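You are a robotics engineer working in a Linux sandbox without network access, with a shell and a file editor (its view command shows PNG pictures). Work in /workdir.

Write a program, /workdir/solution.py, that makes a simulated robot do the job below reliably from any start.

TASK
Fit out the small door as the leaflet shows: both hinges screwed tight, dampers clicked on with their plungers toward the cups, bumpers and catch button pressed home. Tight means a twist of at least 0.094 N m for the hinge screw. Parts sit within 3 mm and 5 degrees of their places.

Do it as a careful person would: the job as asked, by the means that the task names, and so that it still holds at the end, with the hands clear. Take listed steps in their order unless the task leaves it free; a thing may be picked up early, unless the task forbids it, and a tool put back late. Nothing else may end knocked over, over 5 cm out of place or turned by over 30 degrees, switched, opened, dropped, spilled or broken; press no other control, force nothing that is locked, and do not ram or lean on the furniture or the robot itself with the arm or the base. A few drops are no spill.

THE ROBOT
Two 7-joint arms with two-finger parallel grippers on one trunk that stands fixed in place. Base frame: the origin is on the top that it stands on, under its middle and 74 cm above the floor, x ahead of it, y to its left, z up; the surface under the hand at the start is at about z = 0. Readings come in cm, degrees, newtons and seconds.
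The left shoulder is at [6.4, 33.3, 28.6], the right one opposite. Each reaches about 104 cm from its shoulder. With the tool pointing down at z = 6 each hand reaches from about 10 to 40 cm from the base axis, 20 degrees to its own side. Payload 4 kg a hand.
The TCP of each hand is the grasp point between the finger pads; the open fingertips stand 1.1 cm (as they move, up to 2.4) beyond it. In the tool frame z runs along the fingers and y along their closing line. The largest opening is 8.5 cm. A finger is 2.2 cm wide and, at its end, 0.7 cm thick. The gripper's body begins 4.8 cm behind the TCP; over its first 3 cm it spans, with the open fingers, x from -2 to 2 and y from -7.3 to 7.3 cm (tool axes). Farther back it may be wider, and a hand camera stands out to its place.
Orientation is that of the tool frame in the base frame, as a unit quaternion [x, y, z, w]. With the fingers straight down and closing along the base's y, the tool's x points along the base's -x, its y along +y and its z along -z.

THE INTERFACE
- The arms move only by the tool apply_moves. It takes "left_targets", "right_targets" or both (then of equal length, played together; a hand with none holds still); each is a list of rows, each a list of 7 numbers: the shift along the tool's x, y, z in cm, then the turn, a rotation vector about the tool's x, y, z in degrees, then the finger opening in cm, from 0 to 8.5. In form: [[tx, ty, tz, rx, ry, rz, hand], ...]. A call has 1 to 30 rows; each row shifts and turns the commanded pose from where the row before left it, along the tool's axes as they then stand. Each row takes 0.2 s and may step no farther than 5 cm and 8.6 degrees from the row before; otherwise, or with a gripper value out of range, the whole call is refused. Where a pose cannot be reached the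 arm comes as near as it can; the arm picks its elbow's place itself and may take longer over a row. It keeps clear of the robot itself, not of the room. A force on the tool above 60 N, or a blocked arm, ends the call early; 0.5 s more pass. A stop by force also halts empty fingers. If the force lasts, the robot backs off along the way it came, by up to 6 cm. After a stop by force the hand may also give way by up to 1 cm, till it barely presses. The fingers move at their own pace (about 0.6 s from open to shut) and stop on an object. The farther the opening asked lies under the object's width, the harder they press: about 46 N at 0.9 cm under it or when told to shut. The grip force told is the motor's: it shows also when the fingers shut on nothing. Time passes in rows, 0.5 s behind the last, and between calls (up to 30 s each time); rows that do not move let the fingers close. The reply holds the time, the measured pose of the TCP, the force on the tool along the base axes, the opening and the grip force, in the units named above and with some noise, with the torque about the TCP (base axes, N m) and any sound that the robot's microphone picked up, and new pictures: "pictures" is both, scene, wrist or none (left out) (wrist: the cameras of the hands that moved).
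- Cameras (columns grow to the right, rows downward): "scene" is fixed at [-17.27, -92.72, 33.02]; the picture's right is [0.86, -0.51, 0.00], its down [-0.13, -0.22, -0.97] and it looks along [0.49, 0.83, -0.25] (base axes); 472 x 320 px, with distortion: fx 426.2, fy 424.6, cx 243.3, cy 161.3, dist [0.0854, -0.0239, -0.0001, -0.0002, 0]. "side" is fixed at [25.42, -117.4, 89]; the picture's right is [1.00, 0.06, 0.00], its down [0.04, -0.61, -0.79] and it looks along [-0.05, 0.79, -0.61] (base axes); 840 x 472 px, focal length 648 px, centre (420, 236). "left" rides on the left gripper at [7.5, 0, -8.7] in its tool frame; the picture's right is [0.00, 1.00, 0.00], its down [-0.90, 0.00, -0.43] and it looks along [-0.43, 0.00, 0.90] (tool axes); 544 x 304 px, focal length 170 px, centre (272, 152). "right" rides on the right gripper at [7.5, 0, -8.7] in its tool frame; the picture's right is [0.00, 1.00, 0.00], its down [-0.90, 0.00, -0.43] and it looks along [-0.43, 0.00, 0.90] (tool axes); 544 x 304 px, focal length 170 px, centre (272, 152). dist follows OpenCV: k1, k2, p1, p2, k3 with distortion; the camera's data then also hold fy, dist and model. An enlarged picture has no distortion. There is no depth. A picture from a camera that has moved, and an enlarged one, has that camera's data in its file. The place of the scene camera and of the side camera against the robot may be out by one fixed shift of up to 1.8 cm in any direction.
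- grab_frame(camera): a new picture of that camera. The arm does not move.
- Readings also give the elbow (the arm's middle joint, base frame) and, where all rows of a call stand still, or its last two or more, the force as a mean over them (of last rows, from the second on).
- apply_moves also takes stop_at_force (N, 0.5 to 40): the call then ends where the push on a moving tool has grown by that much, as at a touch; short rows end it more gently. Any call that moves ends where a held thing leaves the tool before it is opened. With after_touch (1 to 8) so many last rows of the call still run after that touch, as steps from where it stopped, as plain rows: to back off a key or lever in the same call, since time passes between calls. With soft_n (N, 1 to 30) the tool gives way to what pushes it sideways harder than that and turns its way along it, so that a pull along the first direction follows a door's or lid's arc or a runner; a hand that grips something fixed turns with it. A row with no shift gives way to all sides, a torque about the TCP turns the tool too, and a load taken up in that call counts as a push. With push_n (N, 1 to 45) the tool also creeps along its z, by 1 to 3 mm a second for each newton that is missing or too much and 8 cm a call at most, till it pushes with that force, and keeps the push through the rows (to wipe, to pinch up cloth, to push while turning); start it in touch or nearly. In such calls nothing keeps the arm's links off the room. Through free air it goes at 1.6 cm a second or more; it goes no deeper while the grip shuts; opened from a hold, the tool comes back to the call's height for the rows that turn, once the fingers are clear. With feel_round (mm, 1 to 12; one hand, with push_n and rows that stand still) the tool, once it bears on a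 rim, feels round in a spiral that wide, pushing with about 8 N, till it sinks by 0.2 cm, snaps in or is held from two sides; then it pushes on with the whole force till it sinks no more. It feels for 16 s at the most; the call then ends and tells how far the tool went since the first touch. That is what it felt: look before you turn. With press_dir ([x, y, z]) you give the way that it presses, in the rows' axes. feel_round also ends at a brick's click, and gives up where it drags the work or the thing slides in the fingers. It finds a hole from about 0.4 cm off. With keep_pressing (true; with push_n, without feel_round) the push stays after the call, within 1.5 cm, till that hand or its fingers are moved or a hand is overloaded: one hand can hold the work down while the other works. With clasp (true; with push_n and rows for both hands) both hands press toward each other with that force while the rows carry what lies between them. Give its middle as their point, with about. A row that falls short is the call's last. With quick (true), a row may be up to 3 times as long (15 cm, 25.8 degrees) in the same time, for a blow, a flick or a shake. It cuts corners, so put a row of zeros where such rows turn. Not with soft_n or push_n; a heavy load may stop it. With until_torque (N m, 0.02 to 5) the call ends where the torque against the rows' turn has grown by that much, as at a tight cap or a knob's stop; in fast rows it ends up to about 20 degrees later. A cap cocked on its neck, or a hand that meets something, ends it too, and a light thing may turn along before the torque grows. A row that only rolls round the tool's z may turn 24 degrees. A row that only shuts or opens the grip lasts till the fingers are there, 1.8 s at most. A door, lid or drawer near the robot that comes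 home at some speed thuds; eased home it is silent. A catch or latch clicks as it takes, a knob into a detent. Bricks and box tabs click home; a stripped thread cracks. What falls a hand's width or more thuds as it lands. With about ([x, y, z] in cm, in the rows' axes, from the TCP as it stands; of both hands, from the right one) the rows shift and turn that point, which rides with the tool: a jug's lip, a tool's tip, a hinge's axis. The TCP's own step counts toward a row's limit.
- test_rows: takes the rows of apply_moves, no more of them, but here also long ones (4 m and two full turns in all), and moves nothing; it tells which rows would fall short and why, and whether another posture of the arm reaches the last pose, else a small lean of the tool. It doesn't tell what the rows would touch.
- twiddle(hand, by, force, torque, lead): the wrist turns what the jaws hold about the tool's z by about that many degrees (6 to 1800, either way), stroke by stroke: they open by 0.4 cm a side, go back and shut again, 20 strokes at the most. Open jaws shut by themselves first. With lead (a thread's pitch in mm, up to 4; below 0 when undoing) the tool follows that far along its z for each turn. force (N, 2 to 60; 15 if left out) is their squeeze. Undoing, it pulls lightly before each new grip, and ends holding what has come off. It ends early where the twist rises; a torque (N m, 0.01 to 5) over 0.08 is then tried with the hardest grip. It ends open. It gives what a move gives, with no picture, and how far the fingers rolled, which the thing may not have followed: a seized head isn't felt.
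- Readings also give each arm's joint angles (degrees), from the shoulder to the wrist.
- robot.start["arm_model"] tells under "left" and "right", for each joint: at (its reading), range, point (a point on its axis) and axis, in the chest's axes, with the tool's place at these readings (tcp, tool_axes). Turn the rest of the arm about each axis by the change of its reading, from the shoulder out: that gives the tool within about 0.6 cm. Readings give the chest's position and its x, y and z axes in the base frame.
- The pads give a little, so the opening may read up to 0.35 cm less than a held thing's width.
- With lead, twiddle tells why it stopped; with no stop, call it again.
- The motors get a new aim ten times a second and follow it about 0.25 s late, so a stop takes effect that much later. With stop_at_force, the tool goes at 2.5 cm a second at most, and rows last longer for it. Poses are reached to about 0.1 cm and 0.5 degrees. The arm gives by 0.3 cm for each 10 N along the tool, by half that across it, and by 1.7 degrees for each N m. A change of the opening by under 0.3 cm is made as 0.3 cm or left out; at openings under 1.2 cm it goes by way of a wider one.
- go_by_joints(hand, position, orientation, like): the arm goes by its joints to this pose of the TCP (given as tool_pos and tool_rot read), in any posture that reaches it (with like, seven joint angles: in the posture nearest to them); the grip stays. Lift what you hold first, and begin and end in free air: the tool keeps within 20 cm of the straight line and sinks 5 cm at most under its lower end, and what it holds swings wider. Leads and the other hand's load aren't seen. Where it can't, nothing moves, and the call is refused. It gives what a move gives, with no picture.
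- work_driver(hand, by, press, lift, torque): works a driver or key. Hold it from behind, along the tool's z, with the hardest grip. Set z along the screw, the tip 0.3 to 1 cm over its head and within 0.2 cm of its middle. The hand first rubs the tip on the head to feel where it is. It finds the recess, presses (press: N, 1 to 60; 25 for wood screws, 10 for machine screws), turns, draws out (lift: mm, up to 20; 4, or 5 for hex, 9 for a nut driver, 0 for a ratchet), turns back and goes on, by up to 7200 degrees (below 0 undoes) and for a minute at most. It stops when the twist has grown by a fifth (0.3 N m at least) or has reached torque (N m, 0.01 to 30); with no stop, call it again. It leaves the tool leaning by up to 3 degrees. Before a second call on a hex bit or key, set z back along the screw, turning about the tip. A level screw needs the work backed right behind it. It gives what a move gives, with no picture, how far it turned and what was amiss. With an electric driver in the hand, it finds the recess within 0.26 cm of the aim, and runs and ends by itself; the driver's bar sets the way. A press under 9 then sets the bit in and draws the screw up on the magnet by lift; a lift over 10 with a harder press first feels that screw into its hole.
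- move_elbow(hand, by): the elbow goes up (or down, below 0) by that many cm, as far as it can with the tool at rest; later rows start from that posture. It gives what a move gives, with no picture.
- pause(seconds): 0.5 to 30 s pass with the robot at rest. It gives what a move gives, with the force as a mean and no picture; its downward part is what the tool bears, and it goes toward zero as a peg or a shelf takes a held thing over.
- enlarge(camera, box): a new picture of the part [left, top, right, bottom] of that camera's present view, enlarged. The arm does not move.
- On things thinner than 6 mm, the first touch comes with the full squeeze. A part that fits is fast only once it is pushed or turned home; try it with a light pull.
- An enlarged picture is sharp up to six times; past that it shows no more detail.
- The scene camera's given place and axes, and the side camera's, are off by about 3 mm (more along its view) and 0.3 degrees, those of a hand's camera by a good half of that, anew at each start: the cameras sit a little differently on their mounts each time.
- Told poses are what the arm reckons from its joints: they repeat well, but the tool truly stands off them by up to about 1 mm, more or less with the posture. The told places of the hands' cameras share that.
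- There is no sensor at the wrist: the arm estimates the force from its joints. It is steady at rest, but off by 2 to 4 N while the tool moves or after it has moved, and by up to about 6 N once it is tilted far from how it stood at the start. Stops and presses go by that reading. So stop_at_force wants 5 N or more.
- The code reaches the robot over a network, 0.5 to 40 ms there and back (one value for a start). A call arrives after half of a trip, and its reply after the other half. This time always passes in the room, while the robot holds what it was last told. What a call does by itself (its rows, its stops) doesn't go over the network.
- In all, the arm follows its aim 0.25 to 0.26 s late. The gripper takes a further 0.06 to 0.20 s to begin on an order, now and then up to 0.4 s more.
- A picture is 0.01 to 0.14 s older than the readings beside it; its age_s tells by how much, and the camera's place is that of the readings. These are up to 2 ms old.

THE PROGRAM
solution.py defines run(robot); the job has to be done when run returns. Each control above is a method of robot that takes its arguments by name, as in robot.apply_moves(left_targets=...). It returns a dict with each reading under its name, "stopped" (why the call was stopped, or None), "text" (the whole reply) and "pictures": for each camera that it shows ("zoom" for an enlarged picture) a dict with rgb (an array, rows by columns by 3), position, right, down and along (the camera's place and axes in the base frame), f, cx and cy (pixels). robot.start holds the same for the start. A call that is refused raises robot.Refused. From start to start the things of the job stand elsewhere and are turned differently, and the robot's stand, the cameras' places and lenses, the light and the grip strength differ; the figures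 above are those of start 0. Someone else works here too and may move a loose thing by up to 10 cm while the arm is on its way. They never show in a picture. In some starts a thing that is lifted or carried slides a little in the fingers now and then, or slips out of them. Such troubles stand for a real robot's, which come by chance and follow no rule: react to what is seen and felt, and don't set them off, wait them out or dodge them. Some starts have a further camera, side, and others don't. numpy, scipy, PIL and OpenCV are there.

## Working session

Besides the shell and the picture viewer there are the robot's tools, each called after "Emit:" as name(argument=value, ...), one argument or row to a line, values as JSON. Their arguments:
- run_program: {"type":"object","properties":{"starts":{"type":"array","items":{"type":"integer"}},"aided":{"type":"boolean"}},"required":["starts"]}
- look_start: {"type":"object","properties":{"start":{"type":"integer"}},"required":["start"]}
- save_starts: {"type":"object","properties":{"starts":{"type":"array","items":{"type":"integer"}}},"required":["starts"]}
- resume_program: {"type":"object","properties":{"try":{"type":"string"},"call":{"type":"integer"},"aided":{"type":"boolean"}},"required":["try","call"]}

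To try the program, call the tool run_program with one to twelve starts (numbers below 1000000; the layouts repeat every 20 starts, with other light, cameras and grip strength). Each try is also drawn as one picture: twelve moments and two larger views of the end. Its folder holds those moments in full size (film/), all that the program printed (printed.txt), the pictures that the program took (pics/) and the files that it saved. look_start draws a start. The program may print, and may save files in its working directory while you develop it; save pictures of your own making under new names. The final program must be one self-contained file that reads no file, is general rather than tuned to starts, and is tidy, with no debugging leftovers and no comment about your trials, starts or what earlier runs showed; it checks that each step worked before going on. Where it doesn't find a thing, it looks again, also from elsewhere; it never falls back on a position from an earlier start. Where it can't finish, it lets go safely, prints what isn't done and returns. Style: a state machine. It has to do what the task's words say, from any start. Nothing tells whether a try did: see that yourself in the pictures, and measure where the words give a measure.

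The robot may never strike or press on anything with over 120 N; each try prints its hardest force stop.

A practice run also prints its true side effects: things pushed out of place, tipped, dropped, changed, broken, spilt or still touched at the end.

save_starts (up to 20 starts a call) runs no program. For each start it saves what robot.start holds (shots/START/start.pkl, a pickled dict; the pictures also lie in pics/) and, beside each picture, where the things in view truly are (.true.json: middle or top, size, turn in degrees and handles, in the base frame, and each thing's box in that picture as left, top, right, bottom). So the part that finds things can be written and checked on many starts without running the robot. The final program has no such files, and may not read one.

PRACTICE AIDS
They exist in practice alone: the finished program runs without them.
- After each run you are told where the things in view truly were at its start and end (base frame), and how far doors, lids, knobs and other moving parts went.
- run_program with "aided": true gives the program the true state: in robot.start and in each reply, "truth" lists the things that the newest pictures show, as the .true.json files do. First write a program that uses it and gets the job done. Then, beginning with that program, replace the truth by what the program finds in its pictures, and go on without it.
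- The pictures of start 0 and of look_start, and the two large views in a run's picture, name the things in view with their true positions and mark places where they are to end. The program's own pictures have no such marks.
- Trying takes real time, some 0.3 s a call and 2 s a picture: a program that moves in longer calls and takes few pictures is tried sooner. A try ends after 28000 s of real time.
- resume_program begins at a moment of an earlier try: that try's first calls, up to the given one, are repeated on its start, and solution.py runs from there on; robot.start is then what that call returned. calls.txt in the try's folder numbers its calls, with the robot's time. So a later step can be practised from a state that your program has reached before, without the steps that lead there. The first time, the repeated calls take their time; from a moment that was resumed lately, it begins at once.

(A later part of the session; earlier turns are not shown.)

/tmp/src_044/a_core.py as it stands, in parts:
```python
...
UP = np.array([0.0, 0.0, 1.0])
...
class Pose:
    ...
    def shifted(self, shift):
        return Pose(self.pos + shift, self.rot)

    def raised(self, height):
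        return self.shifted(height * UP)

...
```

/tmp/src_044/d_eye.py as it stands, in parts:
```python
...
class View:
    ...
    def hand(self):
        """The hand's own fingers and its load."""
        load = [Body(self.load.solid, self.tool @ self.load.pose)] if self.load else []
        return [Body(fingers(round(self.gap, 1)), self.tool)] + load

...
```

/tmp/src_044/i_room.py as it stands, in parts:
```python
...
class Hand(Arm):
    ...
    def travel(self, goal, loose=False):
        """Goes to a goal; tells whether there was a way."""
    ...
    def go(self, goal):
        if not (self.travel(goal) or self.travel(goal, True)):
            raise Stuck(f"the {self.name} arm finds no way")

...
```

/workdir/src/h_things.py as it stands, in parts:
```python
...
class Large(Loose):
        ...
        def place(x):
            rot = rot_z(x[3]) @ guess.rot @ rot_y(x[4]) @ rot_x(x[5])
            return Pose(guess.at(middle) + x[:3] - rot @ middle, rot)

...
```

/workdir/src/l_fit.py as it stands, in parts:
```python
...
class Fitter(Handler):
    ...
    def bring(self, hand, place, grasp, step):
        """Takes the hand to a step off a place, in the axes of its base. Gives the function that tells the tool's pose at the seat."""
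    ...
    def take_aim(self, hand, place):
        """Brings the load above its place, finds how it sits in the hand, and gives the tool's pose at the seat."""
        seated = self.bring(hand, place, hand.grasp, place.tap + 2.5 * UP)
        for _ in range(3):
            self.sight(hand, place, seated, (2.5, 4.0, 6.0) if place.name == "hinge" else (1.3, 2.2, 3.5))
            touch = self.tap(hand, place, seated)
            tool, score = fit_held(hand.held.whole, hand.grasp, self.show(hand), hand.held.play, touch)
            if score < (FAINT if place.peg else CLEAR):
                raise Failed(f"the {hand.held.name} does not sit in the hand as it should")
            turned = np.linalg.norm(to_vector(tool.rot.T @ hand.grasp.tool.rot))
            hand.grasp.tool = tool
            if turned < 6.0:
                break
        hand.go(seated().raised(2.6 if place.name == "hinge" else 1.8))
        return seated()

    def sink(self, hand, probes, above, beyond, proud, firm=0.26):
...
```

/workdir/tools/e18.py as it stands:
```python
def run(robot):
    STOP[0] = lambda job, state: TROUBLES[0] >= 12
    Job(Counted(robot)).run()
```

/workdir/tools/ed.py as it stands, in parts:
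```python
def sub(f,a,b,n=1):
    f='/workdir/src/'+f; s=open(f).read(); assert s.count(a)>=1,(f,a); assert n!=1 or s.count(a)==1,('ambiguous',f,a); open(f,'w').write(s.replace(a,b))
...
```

```bash
cd /workdir && cat src/b_arm.py
```

```text
# ----------------------------------------------------------------------------- arms

class Kinematics:
    """The joints of one arm, to foresee what it can reach and which way its wrist must roll."""

    def __init__(self, model, chest):
        self.rest = np.array(model["at"])
        self.high = np.max(model["range"], axis=1)
        self.points = chest.at(model["point"])
        self.axes = np.array([unit(chest.rot @ a) for a in model["axis"]])
        axes = Rotation.from_matrix(np.array(model["tool_axes"]).T).as_matrix()
        self.tool = chest @ Pose(model["tcp"], axes)
        self.shoulder = np.r_[self.points[0, :2], self.points[1, 2]]
        self.wrist_length = np.linalg.norm(self.points[5] - self.tool.pos)
        self.senses = np.where(np.arange(7) % 2, 1.0, -np.sign(self.axes[0, 2]))
        self.upper_arm, self.forearm = np.linalg.norm(np.diff(self.points[[1, 3, 5]], axis=0), axis=1)

    def forward(self, joints):
        """The tool's pose and the Jacobian (cm and degrees, per degree)."""
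        rot, shift = np.eye(3), np.zeros(3)
        points, axes = np.empty((7, 3)), np.empty((7, 3))
        for i in range(7):
            points[i], axes[i] = rot @ self.points[i] + shift, rot @ self.axes[i]
            rot = rot @ turn(self.axes[i], joints[i] - self.rest[i])
            shift = points[i] - rot @ self.points[i]
        tool = Pose(shift, rot) @ self.tool
        return tool, np.vstack([np.radians(np.cross(axes, tool.pos - points)).T, axes.T])

    def follow(self, joints, poses):
        """The joints after tracking poses with the least motion, and the least room to a limit;
        that is negative where the tool is left behind."""
        joints, room = np.array(joints, float), np.inf
        for pose in poses:
            for _ in range(2):
                tool, jac = self.forward(joints)
                error = np.r_[pose.pos - tool.pos, to_vector(pose.rot @ tool.rot.T)]
                free = np.ones(7, bool)
                for _ in range(2):
                    step = (jac * free).T @ np.linalg.solve((jac * free) @ jac.T + 1e-3 * np.eye(6), error)
                    free &= (np.abs(joints + step) < self.high - 2.0) | (joints * step < 0.0)
                joints += free * step * min(1.0, 40.0 / (np.abs(step).max() + 1e-9))
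            behind = np.linalg.norm(jac @ (free * step) - error) > 0.4
            room = min(room, np.min(self.high - np.abs(joints)), 25.0 - np.abs(step).max(), -1.0 if behind else np.inf)
        return joints, room

    def posture(self, poses):
        """The joints (with the wrist plain, and flipped over), the wrists and the elbows
        that take the tool to some poses with the elbow raised."""
        pos, rot = np.array([pose.pos for pose in poses]), np.array([pose.rot for pose in poses])
        wrist = pos - self.wrist_length * rot[:, :, 2]
        length, way = np.linalg.norm(wrist - self.shoulder, axis=1), unit(wrist - self.shoulder)
        side = unit(np.cross(UP, way))
        along = (self.upper_arm ** 2 - self.forearm ** 2 + length ** 2) / (2.0 * length)
        out = np.sqrt(np.maximum(self.upper_arm ** 2 - along ** 2, 0.0))
        elbow = self.shoulder + along[:, None] * way + out[:, None] * np.cross(way, side)
        upper, fore = unit(elbow - self.shoulder), unit(wrist - elbow)
        pivot = unit(np.cross(fore, rot[:, :, 2]))
        pivot *= np.sign(np.sum(pivot * side, axis=1))[:, None]

        def angle(a, b, axis):
            return np.degrees(np.arctan2(np.sum(np.cross(a, b) * axis, axis=1), np.sum(a * b, axis=1)))

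        joints = [angle(side, np.array([0.0, 1.0, 0.0]), UP), angle(UP, upper, side), 0.0 * length,
                  angle(upper, fore, side), angle(side, pivot, fore), angle(fore, rot[:, :, 2], pivot),
                  angle(-pivot, rot[:, :, 1], rot[:, :, 2])]
        plain = np.column_stack(joints) * self.senses
        return np.array([plain, wrap(plain * (1, 1, 1, 1, 1, -1, 1) + (0, 0, 0, 0, 180, 0, 180))]), wrist, elbow

    @staticmethod
    def easy(joints):
        return np.all(np.abs(joints) < (150.0, 120.0, 90.0, 141.5, 163.0, 110.0, 163.0), axis=-1) & (joints[..., 3] > 25.0)

    def comfortable(self, joints):
        """Whether the wrist's joints have room left for fine work."""
        return np.all(np.abs(joints[4:]) < self.high[4:] - (8.0, 4.0, 8.0))

    def reaches(self, poses):
        """Which poses are within easy reach."""
        joints, wrist, _ = self.posture(poses)
        return self.easy(joints).any(0) & (np.linalg.norm((wrist - self.shoulder)[:, :2], axis=1) > 16.0)

    def lead(self, joints, a, b, loose):
        """The poses from a to b with the wrist rolling the way that its limit allows,
        and the joints at their end; None where there is no such way."""
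        wanted = 0.0 if loose else max(0.0, min(3.0, np.min(self.high - np.abs(joints)) - 1.0))
        for extra in (0, -1, 1):
            poses = between(a, b, extra)
            if len(poses) < 50:
                end, room = self.follow(joints, poses)
                if room > wanted:
                    return poses, end
        return None


class Arm:
    """One arm with its newest readings and the pose that it was last told to take."""

    def __init__(self, robot, name):
        self.robot, self.name = robot, name
        start = robot.start
        chest = Pose(start["chest position"], np.array(start["chest axes"]).T)
        self.kin = Kinematics(start["arm_model"][name], chest)
        self.reply = start
        self.opening = 8.5
        self.goal, self.free_moves = self.pose, 5
        self.touch = None       # where it was last held up
        self.idle = self.force  # what it read in free air before that
        self.snapped = False    # whether it has snapped something home

    def reading(self, key):
        return np.array(self.reply[f"{self.name}_{key}"], float)

    @property
    def pose(self):
        return Pose(self.reading("tool_pos"), Rotation.from_quat(self.reading("tool_rot")).as_matrix())

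    @property
    def gap(self):
        return float(self.reading("finger_gap"))

    @property
    def force(self):
        return self.reading("ft_force")

    @property
    def joints(self):
        return self.reading("joint angles")

    def take(self, reply):
        """Takes the reply of a call that left the commanded pose unknown."""
        self.reply = reply
        self.goal, self.free_moves = self.pose, 0
        return reply

    def off(self, pose):
        """How far the tool is from a pose, as distance and angle."""
        step = self.pose.inverse() @ pose
        return np.linalg.norm(step.pos), np.linalg.norm(to_vector(step.rot))

    def rows(self, poses):
        rows, last = [], self.goal
        for pose in poses:
            step = last.inverse() @ pose
            rows.append([*map(float, step.pos), *map(float, to_vector(step.rot)), self.opening])
            last = pose
        return rows

    def play(self, poses, **options):
        """Moves through poses; tells whether the last one was reached unhindered."""
        for first in range(0, len(poses), 30):
            part = poses[first:first + 30]
            self.reply = self.robot.apply_moves(**{f"{self.name}_targets": self.rows(part)}, **options)
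            self.snapped |= "snap" in self.reply["text"].lower()
            distance, angle = self.off(part[-1])
            if self.reply["stopped"] or "push_n" in options or distance > 0.8 or angle > 3.0:
                self.take(self.reply)
                return False
            self.goal = part[-1]
        return True

    def line(self, pose, stride=4.0, **options):
        return self.play(between(self.goal, pose, 0, stride), **options)

    def fly(self, poses, **options):
        """A move in free air. The joints stick a little, so only the mean error is taken out."""
        if not self.play(poses, **options):
            return False
        self.free_moves += 1
        error = self.goal.inverse() @ self.pose
        share = 1.0 / min(self.free_moves + 1, 8)
        self.goal = self.goal @ Pose(share * error.pos, from_vector(share * to_vector(error.rot)))
        return True

    def feel(self, pose, beyond, way=-UP, firm=0.26, step=0.15):
        """Goes along a way in small steps, to a pose and so far beyond it, till something holds
        the tool up. Tells how far short of the pose that was, or None where nothing did."""
        self.goal = self.goal.shifted(0.6 * (self.pose.pos - self.goal.pos))
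        ahead, self.idle = (pose.pos - self.goal.pos) @ way, self.force
        for left in np.linspace(ahead, -beyond, int(np.ceil((ahead + beyond) / step - 0.1)) + 1)[1:]:
            error = self.pose.pos - self.goal.pos
            if left > 0.0 and error @ way > -0.14:
                self.goal = self.goal.shifted(0.5 * (error - way * (error @ way)))
            moved = self.play([pose.shifted(-left * way)])
            lag = (self.goal.pos - self.pose.pos) @ way
            if not moved or lag + 0.02 * (self.idle - self.force) @ way > firm:
                self.touch = self.pose
                self.play([self.goal.shifted(-(lag + 0.02) * way)])
                return (pose.pos - self.touch.pos) @ way
        return None

    def tug(self):
        """Pulls up lightly, and tells whether something holds the tool down."""
        self.play([self.goal.raised(self.pose.pos[2] + 0.23 - self.goal.pos[2])])
        return self.goal.pos[2] - self.pose.pos[2] + 0.02 * (self.idle - self.force)[2] > 0.17

    def press(self, forces):
        """Presses straight down with one force after another until something snaps home, and eases off."""
        down = (-UP @ self.goal.rot).tolist()
        for force in forces:
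            if not self.snapped:
                self.hold_still(8, push_n=force, press_dir=down)
        self.hold_still(8, push_n=5.0, press_dir=down)

    def hold_still(self, count=1, **options):
        return self.play([self.goal] * count, **options)

    def rest(self, seconds=0.5):
        self.reply = self.robot.pause(seconds=seconds)

    def grip(self, opening):
        self.opening = float(opening)
        self.hold_still()
        return self.gap

    def rehearse(self, poses):
        """What the robot says when it is asked to follow poses."""
        some = [poses[round(k)] for k in np.linspace(0, len(poses) - 1, min(len(poses), 30))]
        return self.robot.test_rows(**{f"{self.name}_targets": self.rows(some)})["text"]

    def raise_elbow(self):
        """Takes the elbow up again where it has sunk to one side."""
        sunk = self.kin.posture([self.goal])[2][0, 2] - self.reading("elbow")[2]
        if sunk > 1.5:
            self.take(self.robot.move_elbow(hand=self.name, by=float(sunk)))

    def swing_to(self, pose, joints):
        """Goes to a pose by the joints; tells whether it could."""
        try:
            self.reply = self.robot.go_by_joints(
                hand=self.name, position=pose.pos.tolist(), like=joints.tolist(),
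                orientation=Rotation.from_matrix(pose.rot).as_quat().tolist())
        except self.robot.Refused:
            return False
        self.take(self.reply)
        return self.off(pose)[0] < 1.0
```

```bash
cd /workdir && grep -n "way " runs/044_start1001/log.txt | head; grep -n -B3 -A3 "finds no way" runs/044_start1000/log.txt runs/043_start1013/log.txt runs/047_start1013/log.txt | grep "way" | cut -c1-220; sed -n '/^\[199 /,/^\[222 /p' runs/044_start1001/log.txt | cut -c1-200 | tail -20
```

```text
10:[128 208s]   way right [ 35.95 -18.98  12.66] -> [ 32.84 -11.3    4.67] [-45.   0.   0.] 90 None 0.3s
26:[219 337s]   way left [40.77 -2.65 12.8 ] -> [18.62  5.49  7.41] [  0.16 -15.49   0.  ] -179 None 0.0s
27:[219 337s]   way left [40.77 -2.65 12.8 ] -> [18.62  5.49  7.41] [  0.16 -15.49   0.  ] -179 None 0.0s
100:[482 593s]   way right [31.93 -3.17  6.54] -> [ 26. -56.  33.] [ 0. -0.  0.] 135 None 0.1s
184:[838 971s]   REFUSED go_by_joints it found no way there; nothing moved
442:[1925 2237s]   way left [ 40.57 -15.42   7.47] -> [ 34.17 -32.09   5.87] [  5.18 -19.32   0.  ] 15 3 2.4s
449:[1941 2260s]   way left [ 34.83 -32.01   4.59] -> [26. 56. 33.] [ 0. -0.  0.] -135 3 1.7s
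454:[1943 2262s]   way left [ 34.06 -32.23   6.97] -> [26. 56. 33.] [ 0. -0.  0.] -135 3 1.7s
475:[2016 2369s]   REFUSED go_by_joints it found no way there; nothing moved
runs/044_start1000/log.txt-102-[548 630s]   way right [ 39.49 -20.32   6.18] -> [ 35.17 -19.52   6.67] [ 37.68 -15.15   0.  ] 61 None 1.7s
runs/044_start1000/log.txt-103-[548 630s]   way right [ 39.49 -20.32   6.18] -> [ 35.17 -19.52   6.67] [ 37.68 -15.15   0.  ] 61 None 1.9s
runs/044_start1000/log.txt:104:[548 630s] TROUBLE the right arm finds no way
runs/043_start1013/log.txt-52-[345 414s]   way left [36.67 10.36 15.05] -> [24.72 16.63  7.28] [-2.58 -1.85  0.  ] -123 None 0.9s
runs/043_start1013/log.txt-53-[345 414s]   way left [36.67 10.36 15.05] -> [24.72 16.63  7.28] [-2.58 -1.85  0.  ] -123 None 1.3s
runs/043_start1013/log.txt:54:[345 414s] TROUBLE the left arm finds no way
runs/047_start1013/log.txt-44-[479 533s]   way left [27.26  4.65 14.77] -> [24.54 16.63  7.11] [ 2.31 -9.57  0.  ] 7 None 0.6s
runs/047_start1013/log.txt-45-[479 533s]   way left [27.26  4.65 14.77] -> [24.54 16.63  7.11] [ 2.31 -9.57  0.  ] 7 None 0.7s
runs/047_start1013/log.txt:46:[479 533s] X failed the left arm finds no way
[2035 2398s]    grip left 1.8 [1.  1.1 2.2]
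[2040 2408s] STATE FIT catch button 1 cpu 200
[2056 2420s]    feel left [38.51 -2.92  5.19] -> 0.08 | (0,3,4;2) (-2,3,3;1) (3,2,5;3) (3,2,19;6) (3,2,-2;2)
[2061 2423s]  = held (v2061) shift [-0.02  0.    0.07] turn [-1.51  1.85 -0.01] score 0.80
[2070 2429s]    feel left [40.52 -2.91  4.66] -> 0.57 | (4,-7,3;1) (-6,3,3;1) (-4,-1,13;3) (-3,-3,27;7) (-4,-3,-1;1)
[2077 2434s]    feel left [40.55 -3.    4.66] -> 0.62 | (2,-4,-2;-1) (2,-5,3;-0) (1,-5,5;0) (3,-7,19;3) (-5,2,2;0)
[2086 2441s]    feel left [40.48 -2.82  4.66] -> 0.55 | (-4,5,0;1) (3,-5,1;2) (3,-6,15;6) (3,-8,27;8) (3,-2,-2;1)
[2093 2446s]    feel left [40.61 -2.93  4.66] -> 0.63 | (-0,-4,2;0) (7,7,-2;3) (5,-4,5;1) (3,-4,19;5) (-11,-2,-8;1)
[2102 2452s]    feel left [40.42 -2.89  4.66] -> None | (0,-2,5;0) (0,-1,7;1) (1,0,-3;-0) (3,1,1;0) (0,0,4;1)
[2102 2452s]  = sink  -> [40.42 -2.89  4.66]y21.0t177.6
[2106 2455s]  = fit_standing (. [40.41 -2.89  2.3 ]y-89.1t0.0 v2106) -> ([40.38 -2.88  2.3 ]y-89.1t0.0 0.43)
[2106 2455s] STATE PRESS catch button 1 cpu 201
[2107 2457s]    grip left 0.0 [ 0.3  0.3 -0.7]
[2119 2466s]    feel left [40.41 -2.89  4.87] -> 0.13 | (0,-3,6;1) (2,-1,8;1) (2,-4,15;3) (3,-6,28;5) (0,-10,-1;0)
[2120 2468s]    push 15.0 [40.43 -3.02  4.98] [-2.2  1.2 13.9]
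[2121 2470s]    heard: snap
[2121 2470s]    push 25.0 [40.43 -3.01  4.88] [-5.9  5.6 25.5]
[2122 2472s]    push 5.0 [40.43 -3.01  4.89] [-0.6  0.2  4.1]
[2122 2472s]  = press (left (15.00 25.00 35.00 45.00)) -> None
[2123 2475s] STATE FINISH None cpu 201
```

```bash
cd /workdir && python3 - <<'E'
exec(open('/workdir/tools/ed.py').read())
sub('l_fit.py','''        hand.go(seated().raised(2.6 if place.name == "hinge" else 1.8))
        return seated()
''','''        step = (2.6 if place.name == "hinge" else 1.8) * UP
        if not any(hand.travel(seated().shifted(step), loose) for loose in (False, True)):
            seated = self.bring(hand, place, hand.grasp, step)
        return seated()
''')
E
sed -i 's/>= 12/>= 25/' tools/e18.py; tools/mk tools/e18.py; python3 tools/undef.py; rm -rf /tmp/src_049; cp -r src /tmp/src_049
```

```text
undefined: []
unused: []
long lines: 8 lines 2800
```

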